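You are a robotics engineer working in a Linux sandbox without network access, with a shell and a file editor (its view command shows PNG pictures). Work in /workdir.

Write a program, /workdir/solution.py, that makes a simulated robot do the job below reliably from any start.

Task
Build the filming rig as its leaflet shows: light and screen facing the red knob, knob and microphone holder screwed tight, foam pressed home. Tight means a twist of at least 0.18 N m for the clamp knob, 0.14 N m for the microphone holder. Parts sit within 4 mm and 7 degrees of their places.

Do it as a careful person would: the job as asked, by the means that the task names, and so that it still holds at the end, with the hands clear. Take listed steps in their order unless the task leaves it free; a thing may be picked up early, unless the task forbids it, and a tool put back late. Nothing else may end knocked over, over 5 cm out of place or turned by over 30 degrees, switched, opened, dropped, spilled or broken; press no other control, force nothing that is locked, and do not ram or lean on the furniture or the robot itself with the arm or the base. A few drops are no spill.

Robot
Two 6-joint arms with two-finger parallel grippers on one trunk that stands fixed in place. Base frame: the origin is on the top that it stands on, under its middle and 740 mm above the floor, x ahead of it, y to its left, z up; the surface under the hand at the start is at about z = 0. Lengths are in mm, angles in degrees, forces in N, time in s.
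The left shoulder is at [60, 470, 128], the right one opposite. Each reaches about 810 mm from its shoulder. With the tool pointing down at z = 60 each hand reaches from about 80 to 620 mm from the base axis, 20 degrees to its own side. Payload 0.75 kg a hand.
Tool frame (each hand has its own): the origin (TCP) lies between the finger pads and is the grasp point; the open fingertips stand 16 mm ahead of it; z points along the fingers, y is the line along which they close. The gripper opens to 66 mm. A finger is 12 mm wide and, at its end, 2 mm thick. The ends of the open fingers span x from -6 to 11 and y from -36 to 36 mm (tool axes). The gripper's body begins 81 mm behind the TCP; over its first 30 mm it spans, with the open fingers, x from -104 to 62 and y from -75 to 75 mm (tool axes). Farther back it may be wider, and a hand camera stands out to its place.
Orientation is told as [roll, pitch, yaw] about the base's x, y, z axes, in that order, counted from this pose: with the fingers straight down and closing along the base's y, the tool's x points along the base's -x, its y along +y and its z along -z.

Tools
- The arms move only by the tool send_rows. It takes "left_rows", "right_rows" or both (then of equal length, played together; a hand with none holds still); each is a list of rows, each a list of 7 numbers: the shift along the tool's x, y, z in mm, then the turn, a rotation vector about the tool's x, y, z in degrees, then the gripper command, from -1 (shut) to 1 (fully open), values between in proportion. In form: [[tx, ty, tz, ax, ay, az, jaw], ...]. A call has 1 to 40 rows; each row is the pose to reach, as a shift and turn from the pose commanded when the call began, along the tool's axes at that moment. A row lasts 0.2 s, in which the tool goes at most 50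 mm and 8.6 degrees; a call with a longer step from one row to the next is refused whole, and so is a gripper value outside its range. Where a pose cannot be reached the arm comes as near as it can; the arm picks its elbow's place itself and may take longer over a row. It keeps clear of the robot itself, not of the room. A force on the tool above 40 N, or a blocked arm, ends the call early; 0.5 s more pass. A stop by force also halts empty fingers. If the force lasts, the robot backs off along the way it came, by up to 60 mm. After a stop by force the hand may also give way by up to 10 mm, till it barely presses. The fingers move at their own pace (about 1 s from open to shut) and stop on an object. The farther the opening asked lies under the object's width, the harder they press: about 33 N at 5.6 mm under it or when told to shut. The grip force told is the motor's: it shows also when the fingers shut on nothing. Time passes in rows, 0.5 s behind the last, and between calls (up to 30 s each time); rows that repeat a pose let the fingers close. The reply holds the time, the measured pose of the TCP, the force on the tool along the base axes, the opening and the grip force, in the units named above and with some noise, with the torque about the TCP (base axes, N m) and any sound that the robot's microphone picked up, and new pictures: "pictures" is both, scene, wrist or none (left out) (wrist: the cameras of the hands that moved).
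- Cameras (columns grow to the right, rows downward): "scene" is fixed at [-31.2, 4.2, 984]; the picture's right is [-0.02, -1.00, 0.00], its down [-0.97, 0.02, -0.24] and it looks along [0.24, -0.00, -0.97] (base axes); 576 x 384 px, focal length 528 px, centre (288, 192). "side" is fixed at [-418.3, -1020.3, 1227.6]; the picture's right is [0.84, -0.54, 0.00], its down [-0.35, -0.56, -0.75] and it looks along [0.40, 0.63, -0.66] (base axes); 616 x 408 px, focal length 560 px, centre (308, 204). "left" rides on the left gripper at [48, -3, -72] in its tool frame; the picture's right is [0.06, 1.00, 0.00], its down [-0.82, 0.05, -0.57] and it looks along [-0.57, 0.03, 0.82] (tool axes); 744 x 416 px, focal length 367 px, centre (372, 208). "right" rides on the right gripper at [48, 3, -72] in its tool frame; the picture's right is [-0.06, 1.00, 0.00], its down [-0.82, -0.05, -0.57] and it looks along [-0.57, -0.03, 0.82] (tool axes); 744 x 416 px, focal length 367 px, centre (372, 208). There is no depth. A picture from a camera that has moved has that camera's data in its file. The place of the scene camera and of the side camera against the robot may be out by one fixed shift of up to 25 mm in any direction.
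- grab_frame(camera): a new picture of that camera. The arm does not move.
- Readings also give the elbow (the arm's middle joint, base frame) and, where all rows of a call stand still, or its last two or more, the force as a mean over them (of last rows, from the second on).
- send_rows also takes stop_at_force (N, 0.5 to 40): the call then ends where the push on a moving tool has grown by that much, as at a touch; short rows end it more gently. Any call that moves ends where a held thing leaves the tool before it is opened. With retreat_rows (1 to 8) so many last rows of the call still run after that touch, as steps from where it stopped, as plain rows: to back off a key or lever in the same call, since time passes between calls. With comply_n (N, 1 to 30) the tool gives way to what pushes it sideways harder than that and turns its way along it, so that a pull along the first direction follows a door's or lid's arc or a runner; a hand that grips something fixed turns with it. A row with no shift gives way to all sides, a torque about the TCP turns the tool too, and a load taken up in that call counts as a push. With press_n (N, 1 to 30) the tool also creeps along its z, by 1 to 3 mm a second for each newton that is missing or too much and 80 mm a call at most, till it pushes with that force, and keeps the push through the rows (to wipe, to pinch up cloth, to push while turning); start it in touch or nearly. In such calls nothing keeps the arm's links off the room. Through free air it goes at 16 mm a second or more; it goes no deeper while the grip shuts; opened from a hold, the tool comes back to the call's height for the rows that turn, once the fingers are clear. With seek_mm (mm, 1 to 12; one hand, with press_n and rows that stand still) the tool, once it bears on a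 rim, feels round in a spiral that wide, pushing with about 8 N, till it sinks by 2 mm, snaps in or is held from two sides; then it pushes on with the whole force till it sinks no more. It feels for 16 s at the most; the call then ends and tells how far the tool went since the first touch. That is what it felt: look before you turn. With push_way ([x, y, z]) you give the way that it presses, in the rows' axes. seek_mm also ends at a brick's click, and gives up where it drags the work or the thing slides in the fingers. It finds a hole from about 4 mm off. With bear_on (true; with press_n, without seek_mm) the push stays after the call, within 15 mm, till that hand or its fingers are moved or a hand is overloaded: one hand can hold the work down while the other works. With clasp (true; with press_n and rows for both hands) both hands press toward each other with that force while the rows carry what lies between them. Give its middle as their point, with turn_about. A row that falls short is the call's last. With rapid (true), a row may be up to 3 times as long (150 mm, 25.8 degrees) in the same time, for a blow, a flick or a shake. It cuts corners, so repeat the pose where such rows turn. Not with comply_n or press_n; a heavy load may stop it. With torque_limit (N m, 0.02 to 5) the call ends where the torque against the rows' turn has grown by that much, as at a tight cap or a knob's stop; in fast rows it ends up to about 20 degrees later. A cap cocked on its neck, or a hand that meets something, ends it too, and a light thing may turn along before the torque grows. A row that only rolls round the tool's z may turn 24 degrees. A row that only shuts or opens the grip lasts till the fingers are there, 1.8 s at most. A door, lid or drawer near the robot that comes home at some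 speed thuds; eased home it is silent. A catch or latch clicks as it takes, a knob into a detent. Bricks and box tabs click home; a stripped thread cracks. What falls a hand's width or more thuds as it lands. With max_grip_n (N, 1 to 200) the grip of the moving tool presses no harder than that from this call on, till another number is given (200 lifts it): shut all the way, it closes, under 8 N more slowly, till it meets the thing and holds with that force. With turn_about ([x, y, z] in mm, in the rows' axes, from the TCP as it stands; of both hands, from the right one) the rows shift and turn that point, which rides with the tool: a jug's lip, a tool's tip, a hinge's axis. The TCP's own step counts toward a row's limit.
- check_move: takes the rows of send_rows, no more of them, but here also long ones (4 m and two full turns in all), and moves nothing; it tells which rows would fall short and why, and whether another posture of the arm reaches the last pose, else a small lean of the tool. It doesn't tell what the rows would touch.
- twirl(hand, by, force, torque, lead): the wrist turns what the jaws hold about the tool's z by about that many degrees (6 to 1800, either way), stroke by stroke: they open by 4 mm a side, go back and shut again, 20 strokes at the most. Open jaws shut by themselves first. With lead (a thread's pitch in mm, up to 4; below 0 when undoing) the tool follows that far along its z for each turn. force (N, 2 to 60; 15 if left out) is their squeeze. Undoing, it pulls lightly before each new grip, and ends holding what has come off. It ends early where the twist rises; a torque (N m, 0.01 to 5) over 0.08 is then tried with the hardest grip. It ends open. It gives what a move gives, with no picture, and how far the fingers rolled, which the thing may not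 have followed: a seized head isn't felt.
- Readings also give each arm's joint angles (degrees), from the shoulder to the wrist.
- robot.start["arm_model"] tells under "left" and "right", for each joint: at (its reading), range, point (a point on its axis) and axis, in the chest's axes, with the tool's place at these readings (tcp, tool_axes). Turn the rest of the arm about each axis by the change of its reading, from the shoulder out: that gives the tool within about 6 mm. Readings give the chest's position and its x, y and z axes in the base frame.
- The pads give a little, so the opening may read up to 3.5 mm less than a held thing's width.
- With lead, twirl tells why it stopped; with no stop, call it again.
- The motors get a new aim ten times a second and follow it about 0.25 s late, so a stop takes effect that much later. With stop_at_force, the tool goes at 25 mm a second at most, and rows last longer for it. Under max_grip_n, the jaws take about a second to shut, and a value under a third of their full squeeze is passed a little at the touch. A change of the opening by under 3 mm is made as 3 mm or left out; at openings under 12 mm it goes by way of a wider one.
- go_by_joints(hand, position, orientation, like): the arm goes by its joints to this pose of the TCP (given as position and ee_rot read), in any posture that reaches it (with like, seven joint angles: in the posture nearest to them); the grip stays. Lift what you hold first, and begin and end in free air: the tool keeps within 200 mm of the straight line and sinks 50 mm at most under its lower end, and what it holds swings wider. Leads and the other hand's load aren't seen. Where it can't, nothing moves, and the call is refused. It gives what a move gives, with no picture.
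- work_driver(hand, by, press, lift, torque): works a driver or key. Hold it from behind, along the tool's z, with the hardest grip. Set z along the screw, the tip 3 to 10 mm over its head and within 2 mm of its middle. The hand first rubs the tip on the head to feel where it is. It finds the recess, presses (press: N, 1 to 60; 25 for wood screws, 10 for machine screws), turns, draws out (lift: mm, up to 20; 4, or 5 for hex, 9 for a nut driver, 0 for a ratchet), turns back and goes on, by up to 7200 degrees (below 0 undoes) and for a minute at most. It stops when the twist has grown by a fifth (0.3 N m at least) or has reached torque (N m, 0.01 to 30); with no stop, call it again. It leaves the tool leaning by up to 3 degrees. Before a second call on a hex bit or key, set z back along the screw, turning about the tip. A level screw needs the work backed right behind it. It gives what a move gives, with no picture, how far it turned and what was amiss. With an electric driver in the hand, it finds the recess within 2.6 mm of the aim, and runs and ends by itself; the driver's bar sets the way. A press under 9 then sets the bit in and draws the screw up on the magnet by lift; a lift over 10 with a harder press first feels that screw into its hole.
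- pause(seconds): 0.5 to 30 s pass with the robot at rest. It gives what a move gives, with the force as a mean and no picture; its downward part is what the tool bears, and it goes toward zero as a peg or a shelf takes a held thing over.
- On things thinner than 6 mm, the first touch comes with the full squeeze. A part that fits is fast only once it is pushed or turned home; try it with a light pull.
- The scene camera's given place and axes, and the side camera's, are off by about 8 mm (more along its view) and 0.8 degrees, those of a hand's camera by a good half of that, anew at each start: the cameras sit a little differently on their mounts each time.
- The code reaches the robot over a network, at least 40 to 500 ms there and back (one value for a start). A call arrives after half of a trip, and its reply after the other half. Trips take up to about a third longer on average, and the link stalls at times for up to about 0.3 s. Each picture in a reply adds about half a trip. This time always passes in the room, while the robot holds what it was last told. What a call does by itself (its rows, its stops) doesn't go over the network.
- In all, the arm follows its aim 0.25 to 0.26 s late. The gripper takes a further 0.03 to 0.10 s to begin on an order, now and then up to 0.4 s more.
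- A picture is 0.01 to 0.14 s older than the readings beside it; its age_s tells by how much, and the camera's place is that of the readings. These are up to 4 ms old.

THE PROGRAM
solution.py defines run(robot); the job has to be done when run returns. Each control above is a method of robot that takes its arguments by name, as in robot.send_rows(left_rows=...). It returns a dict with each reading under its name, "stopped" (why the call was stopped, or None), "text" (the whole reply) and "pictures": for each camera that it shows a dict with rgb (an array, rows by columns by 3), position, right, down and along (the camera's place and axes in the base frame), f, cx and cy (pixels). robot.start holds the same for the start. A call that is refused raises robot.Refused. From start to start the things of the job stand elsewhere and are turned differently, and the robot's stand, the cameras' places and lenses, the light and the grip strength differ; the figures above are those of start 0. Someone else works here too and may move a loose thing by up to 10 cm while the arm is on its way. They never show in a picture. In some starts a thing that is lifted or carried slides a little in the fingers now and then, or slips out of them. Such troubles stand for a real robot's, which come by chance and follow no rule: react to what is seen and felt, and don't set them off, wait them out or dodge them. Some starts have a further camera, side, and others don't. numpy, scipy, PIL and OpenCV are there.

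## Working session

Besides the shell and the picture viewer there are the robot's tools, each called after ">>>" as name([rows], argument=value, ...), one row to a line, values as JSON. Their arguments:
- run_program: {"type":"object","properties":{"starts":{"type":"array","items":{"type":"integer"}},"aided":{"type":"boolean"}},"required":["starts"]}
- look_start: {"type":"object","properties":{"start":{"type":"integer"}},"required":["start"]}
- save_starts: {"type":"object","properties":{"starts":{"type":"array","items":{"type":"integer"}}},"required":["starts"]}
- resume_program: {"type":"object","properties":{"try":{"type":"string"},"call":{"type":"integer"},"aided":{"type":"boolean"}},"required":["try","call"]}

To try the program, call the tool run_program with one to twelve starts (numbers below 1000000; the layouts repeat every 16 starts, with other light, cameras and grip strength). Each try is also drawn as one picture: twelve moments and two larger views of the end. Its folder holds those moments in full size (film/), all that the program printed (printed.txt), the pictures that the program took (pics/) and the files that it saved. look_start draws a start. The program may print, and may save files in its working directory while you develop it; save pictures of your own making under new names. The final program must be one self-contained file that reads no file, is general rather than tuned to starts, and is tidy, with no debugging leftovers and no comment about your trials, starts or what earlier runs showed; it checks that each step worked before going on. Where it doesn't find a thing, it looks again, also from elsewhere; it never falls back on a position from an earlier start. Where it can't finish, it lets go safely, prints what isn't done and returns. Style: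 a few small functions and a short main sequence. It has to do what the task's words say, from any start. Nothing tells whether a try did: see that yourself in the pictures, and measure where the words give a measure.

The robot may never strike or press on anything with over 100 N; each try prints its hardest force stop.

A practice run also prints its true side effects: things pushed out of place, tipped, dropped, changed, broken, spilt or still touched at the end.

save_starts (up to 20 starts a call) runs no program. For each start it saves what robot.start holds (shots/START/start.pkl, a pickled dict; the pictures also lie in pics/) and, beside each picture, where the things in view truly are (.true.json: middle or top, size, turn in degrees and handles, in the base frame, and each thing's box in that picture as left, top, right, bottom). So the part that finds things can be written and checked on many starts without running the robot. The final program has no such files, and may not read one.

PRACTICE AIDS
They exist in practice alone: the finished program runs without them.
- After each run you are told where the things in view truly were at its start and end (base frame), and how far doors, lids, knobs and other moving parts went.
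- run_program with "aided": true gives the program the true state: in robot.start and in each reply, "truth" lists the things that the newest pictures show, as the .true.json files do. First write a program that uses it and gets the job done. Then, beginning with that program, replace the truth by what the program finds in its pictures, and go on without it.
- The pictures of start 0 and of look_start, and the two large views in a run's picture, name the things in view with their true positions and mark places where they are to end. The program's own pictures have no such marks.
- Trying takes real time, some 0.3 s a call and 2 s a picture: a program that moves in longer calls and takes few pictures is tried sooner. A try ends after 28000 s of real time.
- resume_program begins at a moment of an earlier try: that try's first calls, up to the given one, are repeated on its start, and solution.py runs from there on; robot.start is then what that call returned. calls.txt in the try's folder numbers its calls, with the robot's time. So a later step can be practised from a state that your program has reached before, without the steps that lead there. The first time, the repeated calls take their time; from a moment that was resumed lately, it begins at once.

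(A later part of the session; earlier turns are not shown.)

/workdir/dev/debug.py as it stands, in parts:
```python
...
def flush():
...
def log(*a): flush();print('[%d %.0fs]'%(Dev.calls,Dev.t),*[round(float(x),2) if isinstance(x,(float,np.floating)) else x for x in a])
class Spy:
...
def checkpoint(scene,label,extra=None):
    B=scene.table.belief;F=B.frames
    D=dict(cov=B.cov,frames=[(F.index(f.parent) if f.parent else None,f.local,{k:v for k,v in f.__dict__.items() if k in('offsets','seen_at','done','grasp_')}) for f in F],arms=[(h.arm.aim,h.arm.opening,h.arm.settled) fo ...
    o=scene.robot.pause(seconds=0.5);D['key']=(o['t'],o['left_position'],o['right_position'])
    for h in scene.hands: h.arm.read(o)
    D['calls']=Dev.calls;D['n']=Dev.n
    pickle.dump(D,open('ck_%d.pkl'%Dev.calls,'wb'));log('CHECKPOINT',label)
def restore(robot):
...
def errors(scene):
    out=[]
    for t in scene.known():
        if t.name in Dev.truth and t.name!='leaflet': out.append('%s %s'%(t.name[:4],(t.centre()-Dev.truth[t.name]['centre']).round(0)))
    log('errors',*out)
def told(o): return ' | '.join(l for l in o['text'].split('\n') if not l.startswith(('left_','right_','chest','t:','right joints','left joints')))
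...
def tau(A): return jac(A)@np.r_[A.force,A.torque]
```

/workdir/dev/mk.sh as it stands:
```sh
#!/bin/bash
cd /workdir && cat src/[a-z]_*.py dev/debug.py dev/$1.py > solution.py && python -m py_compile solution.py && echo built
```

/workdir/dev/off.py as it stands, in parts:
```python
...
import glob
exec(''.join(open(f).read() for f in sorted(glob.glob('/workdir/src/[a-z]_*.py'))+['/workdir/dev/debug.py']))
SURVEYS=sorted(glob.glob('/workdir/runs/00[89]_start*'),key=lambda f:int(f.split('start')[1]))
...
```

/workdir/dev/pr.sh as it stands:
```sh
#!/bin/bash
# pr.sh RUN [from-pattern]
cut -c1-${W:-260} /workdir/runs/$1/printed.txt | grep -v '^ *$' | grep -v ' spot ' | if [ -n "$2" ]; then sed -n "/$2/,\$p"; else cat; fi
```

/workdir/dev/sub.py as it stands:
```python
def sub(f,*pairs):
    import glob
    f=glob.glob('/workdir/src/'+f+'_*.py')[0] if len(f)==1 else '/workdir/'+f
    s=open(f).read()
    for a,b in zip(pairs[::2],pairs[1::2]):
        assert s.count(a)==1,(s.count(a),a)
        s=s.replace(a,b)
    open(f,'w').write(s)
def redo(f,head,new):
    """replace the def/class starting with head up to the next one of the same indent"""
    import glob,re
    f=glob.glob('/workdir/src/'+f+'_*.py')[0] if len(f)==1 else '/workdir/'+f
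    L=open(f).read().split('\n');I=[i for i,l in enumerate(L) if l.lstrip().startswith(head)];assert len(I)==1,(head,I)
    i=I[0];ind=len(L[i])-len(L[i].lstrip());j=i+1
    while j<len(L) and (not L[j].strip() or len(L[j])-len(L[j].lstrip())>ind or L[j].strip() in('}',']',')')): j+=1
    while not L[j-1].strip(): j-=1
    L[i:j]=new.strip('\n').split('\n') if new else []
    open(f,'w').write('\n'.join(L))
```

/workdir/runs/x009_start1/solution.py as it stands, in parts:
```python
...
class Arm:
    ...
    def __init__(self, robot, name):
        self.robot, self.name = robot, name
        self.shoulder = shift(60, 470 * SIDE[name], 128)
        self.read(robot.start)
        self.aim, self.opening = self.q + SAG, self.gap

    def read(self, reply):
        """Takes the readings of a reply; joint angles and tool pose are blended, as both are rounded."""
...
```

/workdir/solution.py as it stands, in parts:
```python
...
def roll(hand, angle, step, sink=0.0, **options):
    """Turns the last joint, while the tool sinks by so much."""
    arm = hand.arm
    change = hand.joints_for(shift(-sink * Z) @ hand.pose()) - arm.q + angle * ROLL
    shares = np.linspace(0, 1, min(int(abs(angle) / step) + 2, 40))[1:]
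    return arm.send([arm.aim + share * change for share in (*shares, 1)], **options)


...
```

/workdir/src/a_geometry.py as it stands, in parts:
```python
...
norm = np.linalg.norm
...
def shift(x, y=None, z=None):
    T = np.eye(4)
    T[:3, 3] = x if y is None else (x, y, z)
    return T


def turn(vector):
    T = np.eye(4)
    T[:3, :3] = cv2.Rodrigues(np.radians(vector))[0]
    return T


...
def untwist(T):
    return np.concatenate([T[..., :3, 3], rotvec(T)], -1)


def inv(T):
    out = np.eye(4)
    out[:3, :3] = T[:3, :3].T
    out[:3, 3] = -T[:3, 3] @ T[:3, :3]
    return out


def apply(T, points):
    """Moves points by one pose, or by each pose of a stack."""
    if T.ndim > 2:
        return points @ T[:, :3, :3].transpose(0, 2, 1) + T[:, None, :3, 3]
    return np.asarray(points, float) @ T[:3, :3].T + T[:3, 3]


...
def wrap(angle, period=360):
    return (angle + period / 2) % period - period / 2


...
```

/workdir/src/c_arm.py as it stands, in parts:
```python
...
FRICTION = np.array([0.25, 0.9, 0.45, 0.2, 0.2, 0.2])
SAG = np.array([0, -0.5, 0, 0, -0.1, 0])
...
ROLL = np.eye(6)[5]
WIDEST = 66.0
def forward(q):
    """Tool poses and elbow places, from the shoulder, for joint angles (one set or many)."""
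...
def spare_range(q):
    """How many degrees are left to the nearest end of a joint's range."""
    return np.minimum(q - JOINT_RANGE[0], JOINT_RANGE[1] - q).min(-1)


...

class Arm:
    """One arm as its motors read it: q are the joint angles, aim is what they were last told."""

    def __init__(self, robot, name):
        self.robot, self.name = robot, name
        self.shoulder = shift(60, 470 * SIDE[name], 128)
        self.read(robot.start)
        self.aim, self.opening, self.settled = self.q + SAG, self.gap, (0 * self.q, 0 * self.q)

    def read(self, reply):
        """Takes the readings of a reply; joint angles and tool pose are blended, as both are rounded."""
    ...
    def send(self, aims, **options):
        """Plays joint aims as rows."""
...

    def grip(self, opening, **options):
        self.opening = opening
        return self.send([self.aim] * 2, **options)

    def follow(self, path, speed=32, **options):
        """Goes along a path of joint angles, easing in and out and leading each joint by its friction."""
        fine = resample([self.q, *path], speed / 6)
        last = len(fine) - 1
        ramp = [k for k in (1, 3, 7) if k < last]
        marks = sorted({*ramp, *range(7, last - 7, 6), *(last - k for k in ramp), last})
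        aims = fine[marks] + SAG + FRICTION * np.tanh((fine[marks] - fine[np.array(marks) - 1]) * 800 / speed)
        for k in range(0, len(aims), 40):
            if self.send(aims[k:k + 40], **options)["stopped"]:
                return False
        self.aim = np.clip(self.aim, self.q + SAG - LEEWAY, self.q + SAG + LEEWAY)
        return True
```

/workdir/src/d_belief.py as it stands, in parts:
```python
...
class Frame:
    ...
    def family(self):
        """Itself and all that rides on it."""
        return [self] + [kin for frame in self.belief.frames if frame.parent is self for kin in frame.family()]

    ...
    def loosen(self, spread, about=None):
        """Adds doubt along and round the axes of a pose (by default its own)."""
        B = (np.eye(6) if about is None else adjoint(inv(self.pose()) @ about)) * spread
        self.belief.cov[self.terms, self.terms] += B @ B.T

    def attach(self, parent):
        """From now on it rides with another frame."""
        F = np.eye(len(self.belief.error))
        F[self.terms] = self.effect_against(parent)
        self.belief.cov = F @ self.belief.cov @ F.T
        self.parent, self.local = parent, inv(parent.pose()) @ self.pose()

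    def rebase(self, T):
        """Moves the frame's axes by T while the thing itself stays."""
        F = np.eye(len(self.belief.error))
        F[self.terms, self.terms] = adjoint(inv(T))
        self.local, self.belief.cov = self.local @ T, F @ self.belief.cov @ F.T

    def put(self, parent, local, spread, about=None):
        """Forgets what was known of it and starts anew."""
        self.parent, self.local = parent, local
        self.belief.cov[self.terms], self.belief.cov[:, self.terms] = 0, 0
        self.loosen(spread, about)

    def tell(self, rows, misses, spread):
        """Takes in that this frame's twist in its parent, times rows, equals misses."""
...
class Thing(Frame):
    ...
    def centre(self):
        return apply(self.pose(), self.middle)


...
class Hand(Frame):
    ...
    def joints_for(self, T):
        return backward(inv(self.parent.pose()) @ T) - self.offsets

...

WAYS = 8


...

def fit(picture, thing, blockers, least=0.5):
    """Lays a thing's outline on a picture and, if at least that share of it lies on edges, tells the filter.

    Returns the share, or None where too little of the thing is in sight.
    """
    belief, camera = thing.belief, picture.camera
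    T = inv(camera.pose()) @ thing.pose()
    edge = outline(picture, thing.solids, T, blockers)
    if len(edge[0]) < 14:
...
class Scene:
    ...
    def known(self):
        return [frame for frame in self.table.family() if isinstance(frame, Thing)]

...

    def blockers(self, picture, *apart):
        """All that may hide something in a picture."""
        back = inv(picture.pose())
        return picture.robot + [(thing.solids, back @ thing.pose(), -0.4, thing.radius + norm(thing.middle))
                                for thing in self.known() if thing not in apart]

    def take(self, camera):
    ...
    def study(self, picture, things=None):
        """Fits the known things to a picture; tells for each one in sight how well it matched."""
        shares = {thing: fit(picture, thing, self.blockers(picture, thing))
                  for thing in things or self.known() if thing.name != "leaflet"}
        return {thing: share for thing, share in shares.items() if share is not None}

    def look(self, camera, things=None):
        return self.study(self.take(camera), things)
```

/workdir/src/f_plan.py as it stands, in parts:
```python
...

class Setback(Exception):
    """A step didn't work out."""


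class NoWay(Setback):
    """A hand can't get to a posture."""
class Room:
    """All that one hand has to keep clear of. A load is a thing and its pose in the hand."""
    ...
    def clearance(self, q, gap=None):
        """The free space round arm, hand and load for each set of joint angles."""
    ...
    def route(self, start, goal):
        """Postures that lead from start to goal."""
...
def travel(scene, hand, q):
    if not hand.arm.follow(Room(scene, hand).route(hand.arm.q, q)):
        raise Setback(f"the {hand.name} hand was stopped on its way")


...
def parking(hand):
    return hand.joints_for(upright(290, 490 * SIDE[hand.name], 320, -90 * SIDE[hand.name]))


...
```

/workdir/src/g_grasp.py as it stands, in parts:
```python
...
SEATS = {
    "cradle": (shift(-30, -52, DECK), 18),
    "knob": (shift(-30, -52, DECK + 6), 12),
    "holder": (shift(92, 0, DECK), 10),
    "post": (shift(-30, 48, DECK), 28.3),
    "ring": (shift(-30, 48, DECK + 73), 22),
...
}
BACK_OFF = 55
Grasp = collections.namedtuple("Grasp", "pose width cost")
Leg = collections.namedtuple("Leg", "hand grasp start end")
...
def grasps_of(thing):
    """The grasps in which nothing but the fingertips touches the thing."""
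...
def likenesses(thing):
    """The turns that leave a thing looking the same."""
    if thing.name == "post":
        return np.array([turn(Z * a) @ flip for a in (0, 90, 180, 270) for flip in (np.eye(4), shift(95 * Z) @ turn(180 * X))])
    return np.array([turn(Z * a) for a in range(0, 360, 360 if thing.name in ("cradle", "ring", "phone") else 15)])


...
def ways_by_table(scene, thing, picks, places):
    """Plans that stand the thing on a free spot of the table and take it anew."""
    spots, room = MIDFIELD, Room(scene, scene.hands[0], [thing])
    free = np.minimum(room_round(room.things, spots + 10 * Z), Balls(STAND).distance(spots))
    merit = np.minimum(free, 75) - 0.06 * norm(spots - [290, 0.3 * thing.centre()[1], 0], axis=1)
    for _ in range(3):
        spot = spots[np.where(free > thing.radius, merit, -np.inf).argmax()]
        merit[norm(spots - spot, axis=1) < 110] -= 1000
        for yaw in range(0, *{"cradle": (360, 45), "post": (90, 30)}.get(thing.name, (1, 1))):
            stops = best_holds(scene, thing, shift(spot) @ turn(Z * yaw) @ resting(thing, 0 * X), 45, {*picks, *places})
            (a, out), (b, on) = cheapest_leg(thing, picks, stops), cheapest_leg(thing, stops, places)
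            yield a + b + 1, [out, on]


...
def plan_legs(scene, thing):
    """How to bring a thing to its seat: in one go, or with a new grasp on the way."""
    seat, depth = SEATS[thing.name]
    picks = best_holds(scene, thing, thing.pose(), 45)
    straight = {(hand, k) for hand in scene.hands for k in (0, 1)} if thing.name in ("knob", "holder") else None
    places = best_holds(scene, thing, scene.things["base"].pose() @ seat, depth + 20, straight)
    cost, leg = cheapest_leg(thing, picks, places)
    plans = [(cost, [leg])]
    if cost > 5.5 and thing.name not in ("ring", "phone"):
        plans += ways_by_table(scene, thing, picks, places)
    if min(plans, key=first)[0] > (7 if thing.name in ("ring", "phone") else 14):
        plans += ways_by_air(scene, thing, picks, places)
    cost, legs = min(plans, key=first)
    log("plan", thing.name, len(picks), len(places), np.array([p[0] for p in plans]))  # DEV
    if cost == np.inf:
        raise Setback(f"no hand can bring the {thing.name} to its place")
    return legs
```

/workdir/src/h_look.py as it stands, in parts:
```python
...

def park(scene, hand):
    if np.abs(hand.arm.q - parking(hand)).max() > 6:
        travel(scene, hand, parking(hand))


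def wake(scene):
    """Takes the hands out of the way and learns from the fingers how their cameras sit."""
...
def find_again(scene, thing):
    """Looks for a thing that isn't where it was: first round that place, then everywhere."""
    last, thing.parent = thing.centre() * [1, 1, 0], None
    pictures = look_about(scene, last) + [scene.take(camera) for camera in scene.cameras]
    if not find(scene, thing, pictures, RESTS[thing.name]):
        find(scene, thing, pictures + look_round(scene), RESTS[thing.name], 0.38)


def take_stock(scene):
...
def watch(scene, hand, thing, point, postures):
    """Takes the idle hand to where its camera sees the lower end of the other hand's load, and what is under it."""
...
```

```bash
cd /workdir && cat > src/i_handle.py <<'E'
# ---------------------------------------------------------------- fine moves

def settle(hand, goal, point, way, within):
    """Comes at a tool pose again and again from the same side, till a point of the tool is on its line."""
    arm, q = hand.arm, hand.joints_for(goal)
    if spare_range(q) < -4:
        raise Setback(f"the {hand.name} hand can't reach that far")
    back = hand.joints_for(shift(-8 * way) @ goal) - q
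    back += np.sign(back) * [1, 2, 1.3, 1.1, 1.1, 1]
    again = np.abs(q - arm.settled_at)[:5].max() < 8
    aim = q + (arm.lead if again else SAG - FRICTION * np.sign(back))
    for k in range(10):
        arm.must(arm.send([aim + back * share for share in (0.7, 1, 1, 0.5, 0.2, 0.07, 0, 0)]))
        miss = apply(hand.pose(), point) - apply(goal, point)
        log("  settle", miss, arm.aim - arm.q)  # DEV
        if norm(np.cross(miss, way)) < within * (1 + 0.1 * k) and abs(miss @ way) < 3:
            break
        aim = aim + (1 if norm(miss) > 2.2 else 0.5) * (q - arm.q)
    arm.settled_at, arm.lead = q, arm.aim - arm.q


def slide(hand, move, step=4.0, roll=0.0, **options):
    """Shifts the tool straight and rolls it, in rows of so many mm or degrees, keeping the lead that its aim has."""
    arm, start = hand.arm, hand.pose()
    shares = np.r_[np.linspace(0, 1, min(int(max(norm(move), abs(roll)) / step) + 2, 40))[1:], 1]
    q = hand.joints_for(np.array([shift(share * move) @ start for share in shares]))
    return arm.send(arm.aim + wrap(q - arm.q) + np.outer(shares * roll, ROLL), **options)


def sink(hand, depth, lag):
    """Lowers the tool by depth, or till it stays lag behind its aim; tells how far behind it is then."""
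    top, gone = hand.pose()[2, 3], 0
    while True:
        sunk = top - hand.pose()[2, 3]
        if sunk > depth - 1 or gone - sunk > lag:
            return gone - sunk
        hand.arm.must(slide(hand, -2.5 * Z, 1.3))
        gone += 2.5
        log("  sink", gone, top - hand.pose()[2, 3], hand.arm.force, told(hand.arm.reply))  # DEV


def draw_back(hand, move, speed=12):
    hand.arm.follow([hand.joints_for(shift(share * move) @ hand.pose()) for share in (0.3, 0.6, 1)], speed)


# ---------------------------------------------------------------- taking and letting go

def look_at_load(scene, hand, thing, cameras):
    """Measures anew how a thing sits in the fingers."""
    pictures = [scene.take(camera) for camera in cameras]
    for slip in 2, 7:
        thing.loosen((slip, 0.2, slip, 0.5, 2.5 * slip, 0.5), hand.pose())
        shares = [scene.study(picture) for picture in pictures]
        if max(share.get(thing, 0) for share in shares) >= MATCH:
            return shares
    raise Setback(f"the {thing.name} can't be made out in the fingers")


def approach(scene, hand, thing, grasp):
    """Puts the open fingers round a thing."""
    hand.arm.opening = min(grasp.width + 14, WIDEST)
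    travel(scene, hand, hand.joints_for(thing.pose() @ grasp.pose @ shift(-BACK_OFF * Z)))
    if thing.parent is scene.table:
        thing.loosen((4, 4, 0, 0, 0, 4), shift(thing.centre()))
    if scene.look(hand.camera).get(thing, 0) < MATCH:
        raise Lost(thing)
    way = (thing.pose() @ grasp.pose)[:3, 2]
    hand.arm.follow([hand.joints_for(thing.pose() @ grasp.pose @ shift(-38 * Z))])
    if scene.look(hand.camera).get(thing, 1) < 0.7 * MATCH:
        raise Lost(thing)
    settle(hand, thing.pose() @ grasp.pose @ shift(-25 * Z), 0 * Z, way, 1.0)
    hand.arm.must(slide(hand, (thing.pose() @ grasp.pose)[:3, 3] - hand.pose()[:3, 3]))
    log("at grasp", untwist(inv(thing.pose() @ grasp.pose) @ hand.pose()), hand.arm.force)  # DEV


def take_hold(scene, hand, thing, grasp):
    """Shuts the fingers on a thing, which centres it between them."""
    hand.arm.grip(0)
    log("gripped", thing.name, hand.arm.gap, grasp.width, hand.arm.reply[hand.name + "_grip_force"])  # DEV
    if not 0.4 * grasp.width < hand.arm.gap < grasp.width + 9:
        hand.arm.grip(min(grasp.width + 14, WIDEST))
        draw_back(hand, -BACK_OFF * hand.pose()[:3, 2])
        raise Lost(thing)
    thing.attach(hand)
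    thing.loosen((1, 5, 1, 5, 3, 5), hand.pose())
    points, closing = apply(grasp.pose, [(0, 0, 8), (30, 0, 8), (0, 0, 38)]), thing.local[1, :3]
    thing.tell(np.c_[np.tile(closing, (3, 1)), np.radians(np.cross(points, closing))],
               -apply(thing.local, points)[:, 1], (0.4, 0.7, 0.7))


def let_go(scene, hand):
    hand.arm.grip(min(hand.arm.gap + 15, WIDEST))
    draw_back(hand, -BACK_OFF * hand.pose()[:3, 2], 16)
    scene.jolt()


def pick(scene, hand, thing, grasp):
    """Takes a thing from where it lies, or from the other hand."""
    other = scene.other(hand)
    handed = thing.parent is other
    if not handed:
        park(scene, other)
    approach(scene, hand, thing, grasp)
    take_hold(scene, hand, thing, grasp)
    if handed:
        let_go(scene, other)
        park(scene, other)
    else:
        draw_back(hand, LIFT * Z)
        scene.jolt()
    look_at_load(scene, hand, thing, [hand.camera])
    log("lifted", untwist(thing.local @ grasp.pose), hand.arm.gap)  # DEV


def set_down(scene, hand, thing, pose):
    travel(scene, hand, hand.joints_for(shift(30 * Z) @ pose @ inv(thing.local)))
    look_at_load(scene, hand, thing, [hand.camera])
    settle(hand, shift(7 * Z) @ pose @ inv(thing.local), 0 * Z, -Z, 3)
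    slide(hand, sink(hand, 14, 2.5) * Z)
    thing.attach(scene.table)
    let_go(scene, hand)
    thing.put(scene.table, shift(*(thing.pose() - pose)[:2, 3], 0) @ pose, (3, 3, 0.2, 0, 0, 3))


# ---------------------------------------------------------------- fitting parts to the rig

def misfit(thing, target):
    """How far a thing is beside a pose and above it, and by what angle it is off."""
    off = untwist(inv(target) @ thing.pose())
    return norm(off[:2]), off[2], norm(off[3:5] if thing.name in ROUND_PARTS else off[3:])


def line_up(scene, hand, thing, seat, height, cameras):
    """Brings the load to a height straight over its seat."""
    base = scene.things["base"]
    for k in range(6):
        shares = look_at_load(scene, hand, thing, cameras)
        if max(share.get(part, 0) for share in shares for part in base.family()) < MATCH:
            raise Lost(base)
        beside, above, angle = misfit(thing, base.pose() @ seat)
        log("hover", untwist(inv(base.pose() @ seat) @ thing.pose()), "in hand", untwist(thing.local))  # DEV
        if k and beside < 0.6 + 0.1 * k and angle < 1.5:
            return
        settle(hand, shift(height * Z) @ base.pose() @ seat @ inv(thing.local), thing.local[:3, 3], -Z, 0.5)


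def insert(scene, hand, thing, seat):
    """Lowers the load into its seat on the base, while the other hand watches."""
    base, helper, entry = scene.things["base"], scene.other(hand), SEATS[thing.name][1]
    rest = THREADS[thing.name][0] if thing.name in THREADS else 0
    seated = base.pose() @ seat @ inv(thing.local)
    postures = hand.joints_for(np.array([shift((entry + 20) * Z) @ seated, seated, seated @ shift(-BACK_OFF * Z)]))
    travel(scene, hand, postures[0])
    cameras = [hand.camera] + [helper.camera] * watch(scene, helper, thing, apply(base.pose() @ seat, entry * Z), postures)
    for _ in range(4):
        line_up(scene, hand, thing, seat, entry + 6, cameras)
        lag = sink(hand, misfit(thing, base.pose() @ seat)[1] - rest + 5, 3 if thing.name != "foam" else 9)
        slide(hand, max(lag - 1, 0) * Z)
        scene.jolt()
        look_at_load(scene, hand, thing, cameras)
        beside, above, angle = misfit(thing, base.pose() @ seat)
        log("lowered", untwist(inv(base.pose() @ seat) @ thing.pose()), "in hand", untwist(thing.local))  # DEV
        if above < rest + 2 or thing.name in ("foam", "microphone"):
            break
        draw_back(hand, (entry + 10 - above) * Z)
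    else:
        raise Setback(f"the {thing.name} doesn't go in")
    thing.attach(base)
    let_go(scene, hand)
    thing.loosen((1.5, 1.5, 2, 2, 2, 2))
    for camera in cameras:
        scene.look(camera)
    log("placed", untwist(inv(base.pose() @ seat) @ thing.pose()))  # DEV


def widest_roll(scene, hand, thing, grasp):
    """For a hand that stands over a thing: a merit, and the widest range in which its last joint can roll."""
    room, angles = Room(scene, hand, [thing], []), np.arange(-150, 151, 10)
    postures = hand.joints_for(np.array([thing.pose() @ grasp.pose @ shift(-back * Z) for back in (0, BACK_OFF)]))
    postures[:, 5] = 0
    free = np.all([room.clearance(q + np.outer(angles, ROLL), grasp.width + 16) > 3 for q in postures], 0)
    runs = [[angle for angle, _ in run] for fine, run in itertools.groupby(zip(angles, free), lambda a: a[1]) if fine]
    run = max(runs, key=len, default=[0])
    low, high = run[0] + 10, run[-1] - 10
    return (high - low) * np.clip(spare_range(postures).min() + 3, 0, 20), low, high


def screw(scene, thing):
    """Turns a thing down its thread, stroke by stroke, till it is tight."""
    base, seat, torque = scene.things["base"], SEATS[thing.name][0], THREADS[thing.name][1]
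    thing.put(base, shift(misfit(thing, base.pose() @ seat)[1] * Z) @ seat, (0.5, 0.5, 1.5, 2, 2, 0))
    grasp = grasps_of(thing)[0]
    (merit, low, high), hand = max(((widest_roll(scene, hand, thing, grasp), hand) for hand in scene.hands), key=first)
    log("screw", hand.name, merit, low, high)  # DEV
    if merit <= 0:
        raise Setback(f"no hand has room to turn the {thing.name}")
    arm, q = hand.arm, hand.joints_for(thing.pose() @ grasp.pose)
    grasp = grasp._replace(pose=grasp.pose @ turn(Z * (low - q[5])))
    park(scene, scene.other(hand))
    approach(scene, hand, thing, grasp)
    for stroke in range(int(3300 / (high - low)) + 1):
        arm.grip(0)
        slide(hand, -1.5 * Z)
        stopped = slide(hand, -Z * (high - low) / 360, 7, high - low, torque_limit=torque + 0.04)["stopped"]
        log("stroke", stroke, arm.q[5], arm.aim[5] - arm.q[5], tau(arm)[5], arm.force, (inv(base.pose() @ seat) @ hand.pose())[:3, 3])  # DEV
        if stopped:
            for _ in range(4):
                slide(hand, 0 * Z, 1, 1)
                log("  nip", arm.q[5], arm.aim[5] - arm.q[5], tau(arm)[5], told(arm.reply))  # DEV
            slide(hand, 0 * Z, 3, arm.q[5] - arm.aim[5])
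            break
        arm.grip(grasp.width + 16)
        slide(hand, 2 * Z, 20, low - arm.q[5])
        settle(hand, base.pose() @ seat @ grasp.pose @ shift(-2 * Z), 0 * Z, -Z, 0.8)
    let_go(scene, hand)
    thing.put(base, seat, (0.3, 0.3, 2, 0.5, 0.5, 0))
    scene.look(hand.camera)
    log("screwed", untwist(inv(base.pose() @ seat) @ thing.pose()))  # DEV


def bring(scene, thing):
    """Carries out a plan, as far as the rig or a stop on the table."""
    legs, base = plan_legs(scene, thing), scene.things["base"]
    seat, pose = inv(base.pose()) @ legs[-1].end, thing.pose()
    for leg in legs:
        log("leg", leg.hand.name, untwist(leg.grasp.pose), leg.end[:3, 3])  # DEV
        if thing.parent is not leg.hand:
            thing.rebase(inv(pose) @ leg.start)
            pick(scene, leg.hand, thing, leg.grasp)
        pose = leg.end
        if leg is legs[-1]:
            insert(scene, leg.hand, thing, seat)
        elif pose[2, 3] < 50:
            set_down(scene, leg.hand, thing, pose)
        else:
            travel(scene, leg.hand, leg.hand.joints_for(pose @ inv(thing.local)))
            look_at_load(scene, leg.hand, thing, [leg.hand.camera])


E
python - <<'E'
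import sys;sys.path.insert(0,'/workdir/dev')
from sub import *
sub('f','''class Setback(Exception):
    """A step didn't work out."""


''','','''    if not hand.arm.follow(Room(scene, hand).route(hand.arm.q, q)):
        raise Setback(f"the {hand.name} hand was stopped on its way")
''','''    if spare_range(q) < -4:
        raise NoWay(f"the {hand.name} hand can't reach that far")
    hand.arm.follow(Room(scene, hand).route(hand.arm.q, q))
''')
sub('c','''class Arm:''','''class Setback(Exception):
    """A step didn't work out."""


class Arm:''','''        self.aim, self.opening, self.settled = self.q + SAG, self.gap, (0 * self.q, 0 * self.q)
''','''        self.aim, self.opening = self.q + SAG, self.gap
        self.settled_at, self.lead = np.zeros((2, 6))
''','''            if self.send(aims[k:k + 40], **options)["stopped"]:
                return False
''','''            self.must(self.send(aims[k:k + 40]))
''','''        return True
''','''
    def reset_aim(self):
        """Tells the arm a pose outright, so that its aim is known exactly again."""
        T = self.shoulder @ forward(self.q)[0] @ turn(Y * 180)
        orientation = Rotation.from_matrix(T[:3, :3]).as_euler("xyz", degrees=True)
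        with contextlib.suppress(self.robot.Refused):
            reply = self.robot.go_by_joints(hand=self.name, position=T[:3, 3].tolist(), orientation=orientation.tolist(),
                                            like=self.reply[self.name + "_joint angles"])
            self.aim = self.q
            self.read(reply)
''','speed=32, **options','speed=32','''    def grip(''','''    def must(self, reply):
        if reply["stopped"]:
            raise Setback(f"the {self.name} hand {reply['stopped']}")

    def grip(''')
sub('d','WAYS = 8\n','WAYS, MATCH = 8, 0.5\n','blockers, least=0.5','blockers, least=MATCH','''    def blockers(self''','''    def jolt(self):
        """After a touch, base and board may have shifted a little."""
        for name in "base", "board":
            self.things[name].loosen((1.5, 1.5, 0, 0, 0, 1))

    def blockers(self''','''for thing in things or self.known() if thing.name != "leaflet"}''','''for thing in things or sorted(self.known(), key=lambda thing: thing.parent in self.hands)
                  if thing.name != "leaflet"}''')
sub('h','''        travel(scene, hand, parking(hand))
''','''        travel(scene, hand, parking(hand))
        hand.arm.reset_aim()
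        log("  parked", hand.name, hand.arm.aim - hand.arm.q)  # DEV
''','''def park(''','''class Lost(Setback):
    """A thing isn't where it was thought to be."""

    def __init__(self, thing):
        super().__init__(f"the {thing.name} isn't where it was")
        self.thing = thing


def park(''')
sub('g','BACK_OFF = 55\n','''# How far above its seat a screwed part's thread begins, and the twist (N m) from which it is tight.
THREADS = {"knob": (6, 0.18), "holder": (4, 0.14)}
ROUND_PARTS = ("knob", "holder", "microphone", "foam")
BACK_OFF, LIFT = 55, 45
''','360 if thing.name in ("cradle", "ring", "phone") else 15','15 if thing.name in ROUND_PARTS else 360',
'''    straight = {(hand, k) for hand in scene.hands for k in (0, 1)} if thing.name in ("knob", "holder") else None
''','','depth + 20, straight)','depth + 20)','thing.pose(), 45)','thing.pose(), LIFT)','0 * X), 45,','0 * X), LIFT,')
sub('dev/debug.py','h.arm.opening,h.arm.settled)','h.arm.opening)')
E
cat > dev/r1.py <<'E'
def run(robot):
    robot=Spy(robot)
    try:
        scene,D=restore(robot)
        if not D:
            wake(scene);take_stock(scene);errors(scene)
        base=scene.things['base']
        for name,(seat,depth) in SEATS.items():
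            thing=scene.things[name]
            if thing.parent is base: continue
            checkpoint(scene,name)
            for _ in range(3):
                try: bring(scene,thing);break
                except Lost as e: log(e);find_again(scene,e.thing)
            if name in THREADS: screw(scene,thing)
            errors(scene)
            if name==LAST: checkpoint(scene,'end');break
    except Exception: flush();traceback.print_exc(file=__import__('sys').stdout)
    flush();print(time.process_time());print(' '*3000)
LAST='foam'
E
rm runs/019*/ck*; dev/mk.sh r1
```

```text
built
```

>>> resume_program(try="018_start0", call=418, aided=true)

```text
start 0: the program ran to its end; ended at 1110 s after 167 calls; force stops 0; side effects: rig foam is still touched; picture: runs/020_start0/film.png
truly, at the start (base frame, mm): filming rig base middle [272.0, -69.0, 22.0], turned 179.0 degrees; square post middle [181.0, 113.0, 60.0], turned -56.0 degrees; ring light middle [261.0, 227.0, 104.0], turned -56.0 degrees; phone cradle middle [43.0, -121.0, 17.0], turned -34.0 degrees; phone middle [208.0, 191.0, 47.0], turned -56.0 degrees; microphone middle [277.0, 94.0, 45.0], turned -21.0 degrees; clamp knob middle [281.0, -249.0, 13.0], turned 106.0 degrees; microphone holder middle [147.0, -244.0, 14.0], turned -112.0 degrees; foam cover middle [369.0, -291.0, 21.0], turned -9.0 degrees; leaflet middle [525.0, -94.0, 133.0], turned -89.0 degrees; parts board middle [208.0, 191.0, 20.0], turned -56.0 degrees
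truly, at the end (base frame, mm): filming rig base middle [272.0, -69.0, 22.0], turned 179.0 degrees; square post middle [301.0, -117.0, 64.0], turned -91.0 degrees; ring light middle [302.0, -117.0, 175.0], turned 179.0 degrees; phone cradle middle [302.0, -40.0, 33.0], turned 179.0 degrees; phone middle [304.0, -68.0, 57.0], turned 179.0 degrees; microphone middle [180.0, -68.0, 101.0], turned -84.0 degrees; clamp knob middle [302.0, -17.0, 35.0], turned -105.0 degrees; microphone holder middle [180.0, -68.0, 48.0], turned -59.0 degrees; foam cover middle [367.0, -291.0, 62.0], turned -15.0 degrees; leaflet middle [525.0, -94.0, 133.0], turned -89.0 degrees; parts board middle [206.0, 190.0, 20.0], turned -56.0 degrees; label feeder middle [160.0, 808.0, 38.0], turned -90.0 degrees
```

```bash
cd /workdir && W=200 dev/pr.sh 020_start0 | grep -v "pic " | sed -E 's/ +/ /g' | awk '!/sink/ || NR%2==0'
```

```text
[418 842s] RESTORED /workdir/runs/018_start0/ck_418.pkl end
[419 843s] CHECKPOINT phone
[419 843s] plan phone 75 18 [8.77 8.75]
[419 843s] leg left [ 0.85 0. 64.53 0. 150. 0. ] [240. 0. 295.]
[421 849s] parked right [-0.09 -0.01 0.06 0.18 -0.12 -0.11]
[426 858s] settle [ 0.18 -0.47 -0.08] [-0.39 0.36 0.48 2.12 -0.01 -1.84]
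[427 860s] at grasp [-0.11 -1.14 -0.1 0.45 0.28 -0.42] [-0.8 -0.5 5. ]
[428 862s] gripped phone 8.5 9 33.4
[430 864s] lifted [ 0.61 -0.13 -1.02 -0.19 -0.47 0.06] 8.5
[432 868s] leg right [ 52.53 0. 59.15 -0. -120. -0. ] [298.22 -67.98 22. ]
[437 880s] settle [ 1.11 1.41 -7.52] [ 0.13 -0.25 0.15 0.1 -0.37 0.05]
[438 882s] settle [ 0.44 0.1 -0.67] [ 0.12 -0.14 -0.09 0.21 -0.06 0.01]
[439 885s] at grasp [-0.42 -0.35 0.32 -0.19 -0.12 0.1 ] [2.5 0.1 3.2]
[440 886s] gripped phone 8.5 9 33.4
[444 895s] parked left [-0.04 0.01 -0.09 0.03 -0. -0.01]
[445 895s] lifted [ 2.01 -0.35 -0.69 -1.63 -6.54 -1.53] 8.5
[450 915s] hover [-1.17 3.72 42.84 0.75 1.69 -0.46] in hand [-28.41 2.57 69.6 0.68 115.6 -2.36]
[451 918s] settle [-2.12 -3.1 -9.05] [ 0.23 -0.28 0.19 -0.96 0.03 0.37]
[452 921s] settle [-0.23 0.44 -0.95] [ 0.14 -0.48 0.12 -0.72 0.02 0.12]
[454 921s] hover [-4.23 -0.48 34.91 0.12 3.13 0.19] in hand [-24.87 2.81 72.73 0.9 118.58 -2.52]
[455 924s] settle [ 0.45 -0.28 0.13] [ 0.16 -0.48 0.04 -0.59 -0. 0.02]
[456 926s] settle [-0.4 -0.1 0.68] [ 0.15 -0.27 0.03 -0.79 0.09 0.26]
[458 926s] hover [ 6.48 0.05 32.97 0.2 -3.6 0.29] in hand [-29.24 2.91 68.37 1.23 115.16 -2.62]
[459 929s] settle [-0.1 0.72 -0.55] [ 0.14 -0.36 0.04 -0.71 0.2 0.08]
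[460 931s] settle [ 0.19 -0.49 0.51] [ 0.08 -0.42 0.1 -0.67 -0.17 0.09]
[462 931s] hover [ 0.97 0.39 33.45 0.01 -1.76 -0.15] in hand [-30.75 2.92 67.75 1.18 113.17 -2.56]
[463 934s] settle [ 0.42 -0.09 -0.5 ] [ 0.21 -0.26 -0.09 -0.67 0.16 -0.08]
[465 934s] hover [-5.94 0.16 36.71 -0.29 4.58 -0.11] in hand [-25.63 2.87 71.53 1.12 117.98 -2.57]
[466 937s] settle [-1.02 0.31 0.42] [ 0.11 -0.26 0.1 -0.92 0.02 0.14]
[467 939s] settle [0.41 0.26 0.05] [ 0.19 -0.24 -0.09 -0.61 0.21 -0.02]
[469 939s] hover [ 3.85 -0.22 31.82 0.22 -2.44 0.24] in hand [-29.67 3.02 68.81 1.29 115.45 -2.75]
[470 942s] settle [-0.8 -0.48 0.06] [ 0.09 -0.19 -0.11 -0.76 0.08 -0.08]
[471 944s] settle [-0.19 -0.42 -0.53] [ 0.02 -0.42 -0.12 -0.54 -0.12 -0.3 ]
[472 945s] sink 2.5 1.68 [-0.2 2.3 1.2] 
[474 948s] sink 7.5 7.69 [ 0. -0.9 1.3] 
[476 950s] sink 12.5 11.72 [-0.3 0.6 1.6] 
[478 952s] sink 17.5 17.08 [-0.1 1.9 1.7] 
[480 955s] sink 22.5 19.44 [0.3 0.9 4.1] 
[483 956s] lowered [-6. -2.1 16.32 -0.07 3.69 0.01] in hand [-25.32 3. 73.36 1.38 118.55 -2.83]
[486 958s] hover [-4.95 1.59 26.72 1.04 3.1 -0.18] in hand [-25.22 2.86 73.58 1. 118.54 -2.62]
[487 962s] settle [-0.22 1.26 -0.08] [ 0.02 -0.35 -0.21 -0.39 0.21 -0.3 ]
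[488 964s] settle [ 0.6 -0.19 0.65] [ 0.23 -0.2 -0.02 -0.8 0.18 0.1 ]
[489 966s] settle [0.69 0.19 0.06] [ 0.21 -0.28 -0.13 -0.51 0.23 -0.1 ]
[490 968s] settle [-0.43 -0.17 -0.07] [ 0.18 -0.25 0. -0.85 0.16 0.19]
[492 968s] hover [ 6.71 0.24 32.82 0.28 -3.37 0.11] in hand [-29.3 2.92 68.62 1.23 115.36 -2.68]
[493 971s] settle [0.37 0.06 0.14] [ 0.19 -0.38 0.11 -0.8 -0.01 -0.03]
[495 971s] hover [-3.38 -0.07 35.96 -0.34 1.63 -0.27] in hand [-26.44 2.81 70.57 1.05 116.84 -2.5 ]
[496 974s] settle [-0.19 0.42 0.24] [ 0.16 -0.28 0. -0.68 0.14 0.05]
[498 974s] hover [-2.71 -0.24 33.96 0.29 1.8 0.23] in hand [-25.34 3.01 73.28 1.23 118.64 -2.77]
[499 977s] settle [ 0.4 -1.15 -0.12] [ 0.27 -0.27 0.1 -0.96 0.01 0.19]
[500 979s] settle [ 0.22 -0.14 -0.28] [ 0.17 -0.38 -0.03 -0.6 -0. -0.03]
[502 979s] hover [ 5.29 -0.01 31.78 0.18 -2.54 0.16] in hand [-29.63 3.02 69.38 1.28 115.91 -2.8 ]
[503 982s] settle [ 0.1 -0.73 -0.02] [ 0.28 -0.16 -0.17 -0.78 0.21 0.21]
[504 984s] settle [-0.49 0.61 -0.58] [ 0.15 -0.37 -0.06 -0.68 0.13 -0.09]
[505 986s] settle [-0.33 0.11 0.4 ] [ 0.07 -0.31 -0.22 -0.46 0.04 -0.17]
[507 986s] hover [-3.46 0. 36.78 -0.14 2.53 0.06] in hand [-25.88 2.98 71.77 1.21 118.21 -2.7 ]
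[508 989s] settle [0.63 0.71 1.14] [ 0.2 -0.24 0.06 -0.63 0.05 -0.08]
[509 992s] settle [ 0.47 -0.18 -0.35] [ 0.16 -0.48 0.09 -0.54 -0.14 0.06]
[511 994s] sink 5.0 5.25 [-0.5 2.7 1.2] 
[513 996s] sink 10.0 10.64 [0.2 1.7 1.4] 
[515 998s] sink 15.0 14.88 [0.7 2.3 1.3] 
[517 1001s] sink 20.0 19.13 [-0.8 0.2 4.2] 
[519 1003s] sink 25.0 24.78 [ 0. -0.5 1.5] 
[521 1006s] sink 30.0 30.09 [-0.4 -0.2 2. ] 
[523 1008s] sink 35.0 32.43 [-2. -1.2 6.9] 
[527 1010s] lowered [ 0.81 0.28 1.5 -0.22 -1.68 -0.32] in hand [-26.79 2.69 70.3 0.35 116.01 -2.38]
[531 1015s] placed [-1.64 -0.9 0.43 0.25 -0.7 -0.38]
[531 1015s] errors base [-4. 1. 0.] crad [-3. 2. 0.] knob [-4. 1. 0.] hold [-4. 1. 0.] post [-3. 1. -1.] ring [-4. 1. 0.] phon [-4. 1. 0.] boar [-3. 4. 0.] micr [-4. 1. -1.] foam [-4. 
[532 1017s] CHECKPOINT microphone
[532 1017s] plan microphone 33 36 [1.53]
[532 1017s] leg left [ 5.62 0. 80.87 -0. -165. -0. ] [176. -66.73 40. ]
[534 1026s] parked right [ 0.11 0. -0.02 -0.07 -0.01 0.1 ]
[539 1034s] settle [ 0.45 1.59 -5.33] [ 0.22 -0.13 0.11 -0.06 -0.12 -0.03]
[540 1037s] settle [-0.7 0.47 -0.09] [ 0.2 -0.04 0. 0.16 -0.14 -0.26]
[541 1039s] at grasp [ 0.11 0.29 -0.01 0.09 -0.19 0.11] [-0.6 -2.1 4.4]
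[542 1040s] gripped microphone 24.7 26 33.2
[544 1042s] lifted [ 1.11 -0.16 -5.07 -0.27 -0.81 0.45] 24.7
[548 1050s] hover [ 1.43 -0.07 50.51 -1.04 -0.47 0.57] in hand [-15.16 -0.18 74.8 -0.34 164.66 0.12]
[549 1054s] settle [ -0.38 1.4 -13.62] [-0.11 -0.64 -0.26 -0.08 0.28 0.16]
[550 1056s] settle [ 0.06 1.46 -3.13] [-0.18 -1. -0.16 0.03 -0.05 -0.19]
[551 1058s] settle [-0.63 -0.46 2.27] [-0.22 -0.86 0.03 0.27 -0.18 -0.14]
[552 1060s] settle [ 0.22 -0.41 0.51] [-0.24 -0.75 -0.08 0.29 0.02 -0.27]
[554 1060s] hover [-1.9 -0.15 47. -0.05 1.25 0.19] in hand [-13.68 -0.4 74.77 -0.04 165.77 0.36]
[555 1063s] settle [ 0.37 1.75 -11.53] [-0.15 -1.95 -0.12 -0.04 -0.11 0.06]
[556 1065s] settle [ 0.03 0.48 -8.02] [-0.24 -3.15 0.54 0.15 -0.65 -0.31]
[557 1067s] settle [-0.71 -0.08 -0.51] [-0.25 -3.3 0.74 0.32 -0.82 -0.19]
[558 1070s] settle [-0.67 0.41 -0.12] [-0.26 -3.06 0.36 0.39 -0.59 -0.03]
[559 1072s] settle [-0.05 0.23 0.38] [-0.11 -2.94 0.19 0.02 -0.46 -0.01]
[561 1072s] hover [-0.21 0.01 46.57 0.01 0.58 -0.24] in hand [-13.31 -0.2 74.76 -0.4 166.08 0.06]
[562 1074s] sink 2.5 1.4 [ 2.4 -16.2 2. ] 
[564 1076s] sink 7.5 4.96 [ 1.6 -11.3 1.7] 
[568 1078s] lowered [-0.28 0.28 41.26 0.07 1.1 0.41] in hand [-12.95 -0.25 74.7 -0.23 166.39 0.16]
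[572 1082s] placed [-1.22 -1.34 37.78 -0.13 -0.23 0.41]
[572 1082s] errors base [-3. 2. 0.] crad [-2. 2. 0.] knob [-3. 1. 0.] hold [-3. 2. 0.] post [-3. 1. -1.] ring [-4. 1. 0.] phon [-3. 2. 0.] micr [-1. 2. 21.] boar [-3. 2. 0.] foam [-4. 
[573 1084s] CHECKPOINT foam
[573 1084s] plan foam 9 26 [5.95 9.16 9.19 9.16]
[573 1084s] leg right [ -3. 0. 26.5 180. 0. 0. ] [176.91 -66.28 103. ]
[575 1093s] parked left [ 0.01 0.02 -0.08 0. -0.02 0.1 ]
[580 1102s] settle [-2.59 -0.66 -5.16] [ 0.04 -0.24 0.19 0.4 -0.3 -0.36]
[581 1104s] settle [-0.01 0.42 0.28] [ 0.08 -0.17 0.15 0.17 -0.2 -0.22]
[582 1106s] at grasp [ 0.2 0.62 -0.95 -0.21 -0.15 -0.15] [2.9 1. 3.9]
[583 1108s] gripped foam 23.0 42 30.8
Traceback (most recent call last):
 File "solution.py", line 1743, in run
 try: bring(scene,thing);break
 ~~~~~^^^^^^^^^^^^^
 File "solution.py", line 1646, in bring
 pick(scene, leg.hand, thing, leg.grasp)
 ~~~~^^^^^^^^^^^^^^^^^^^^^^^^^^^^^^^^^^^
 File "solution.py", line 1528, in pick
 look_at_load(scene, hand, thing, [hand.camera])
 ~~~~~~~~~~~~^^^^^^^^^^^^^^^^^^^^^^^^^^^^^^^^^^^
 File "solution.py", line 1473, in look_at_load
 raise Setback(f"the {thing.name} can't be made out in the fingers")
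<run_path>.Setback: the foam can't be made out in the fingers
25.331682081
```

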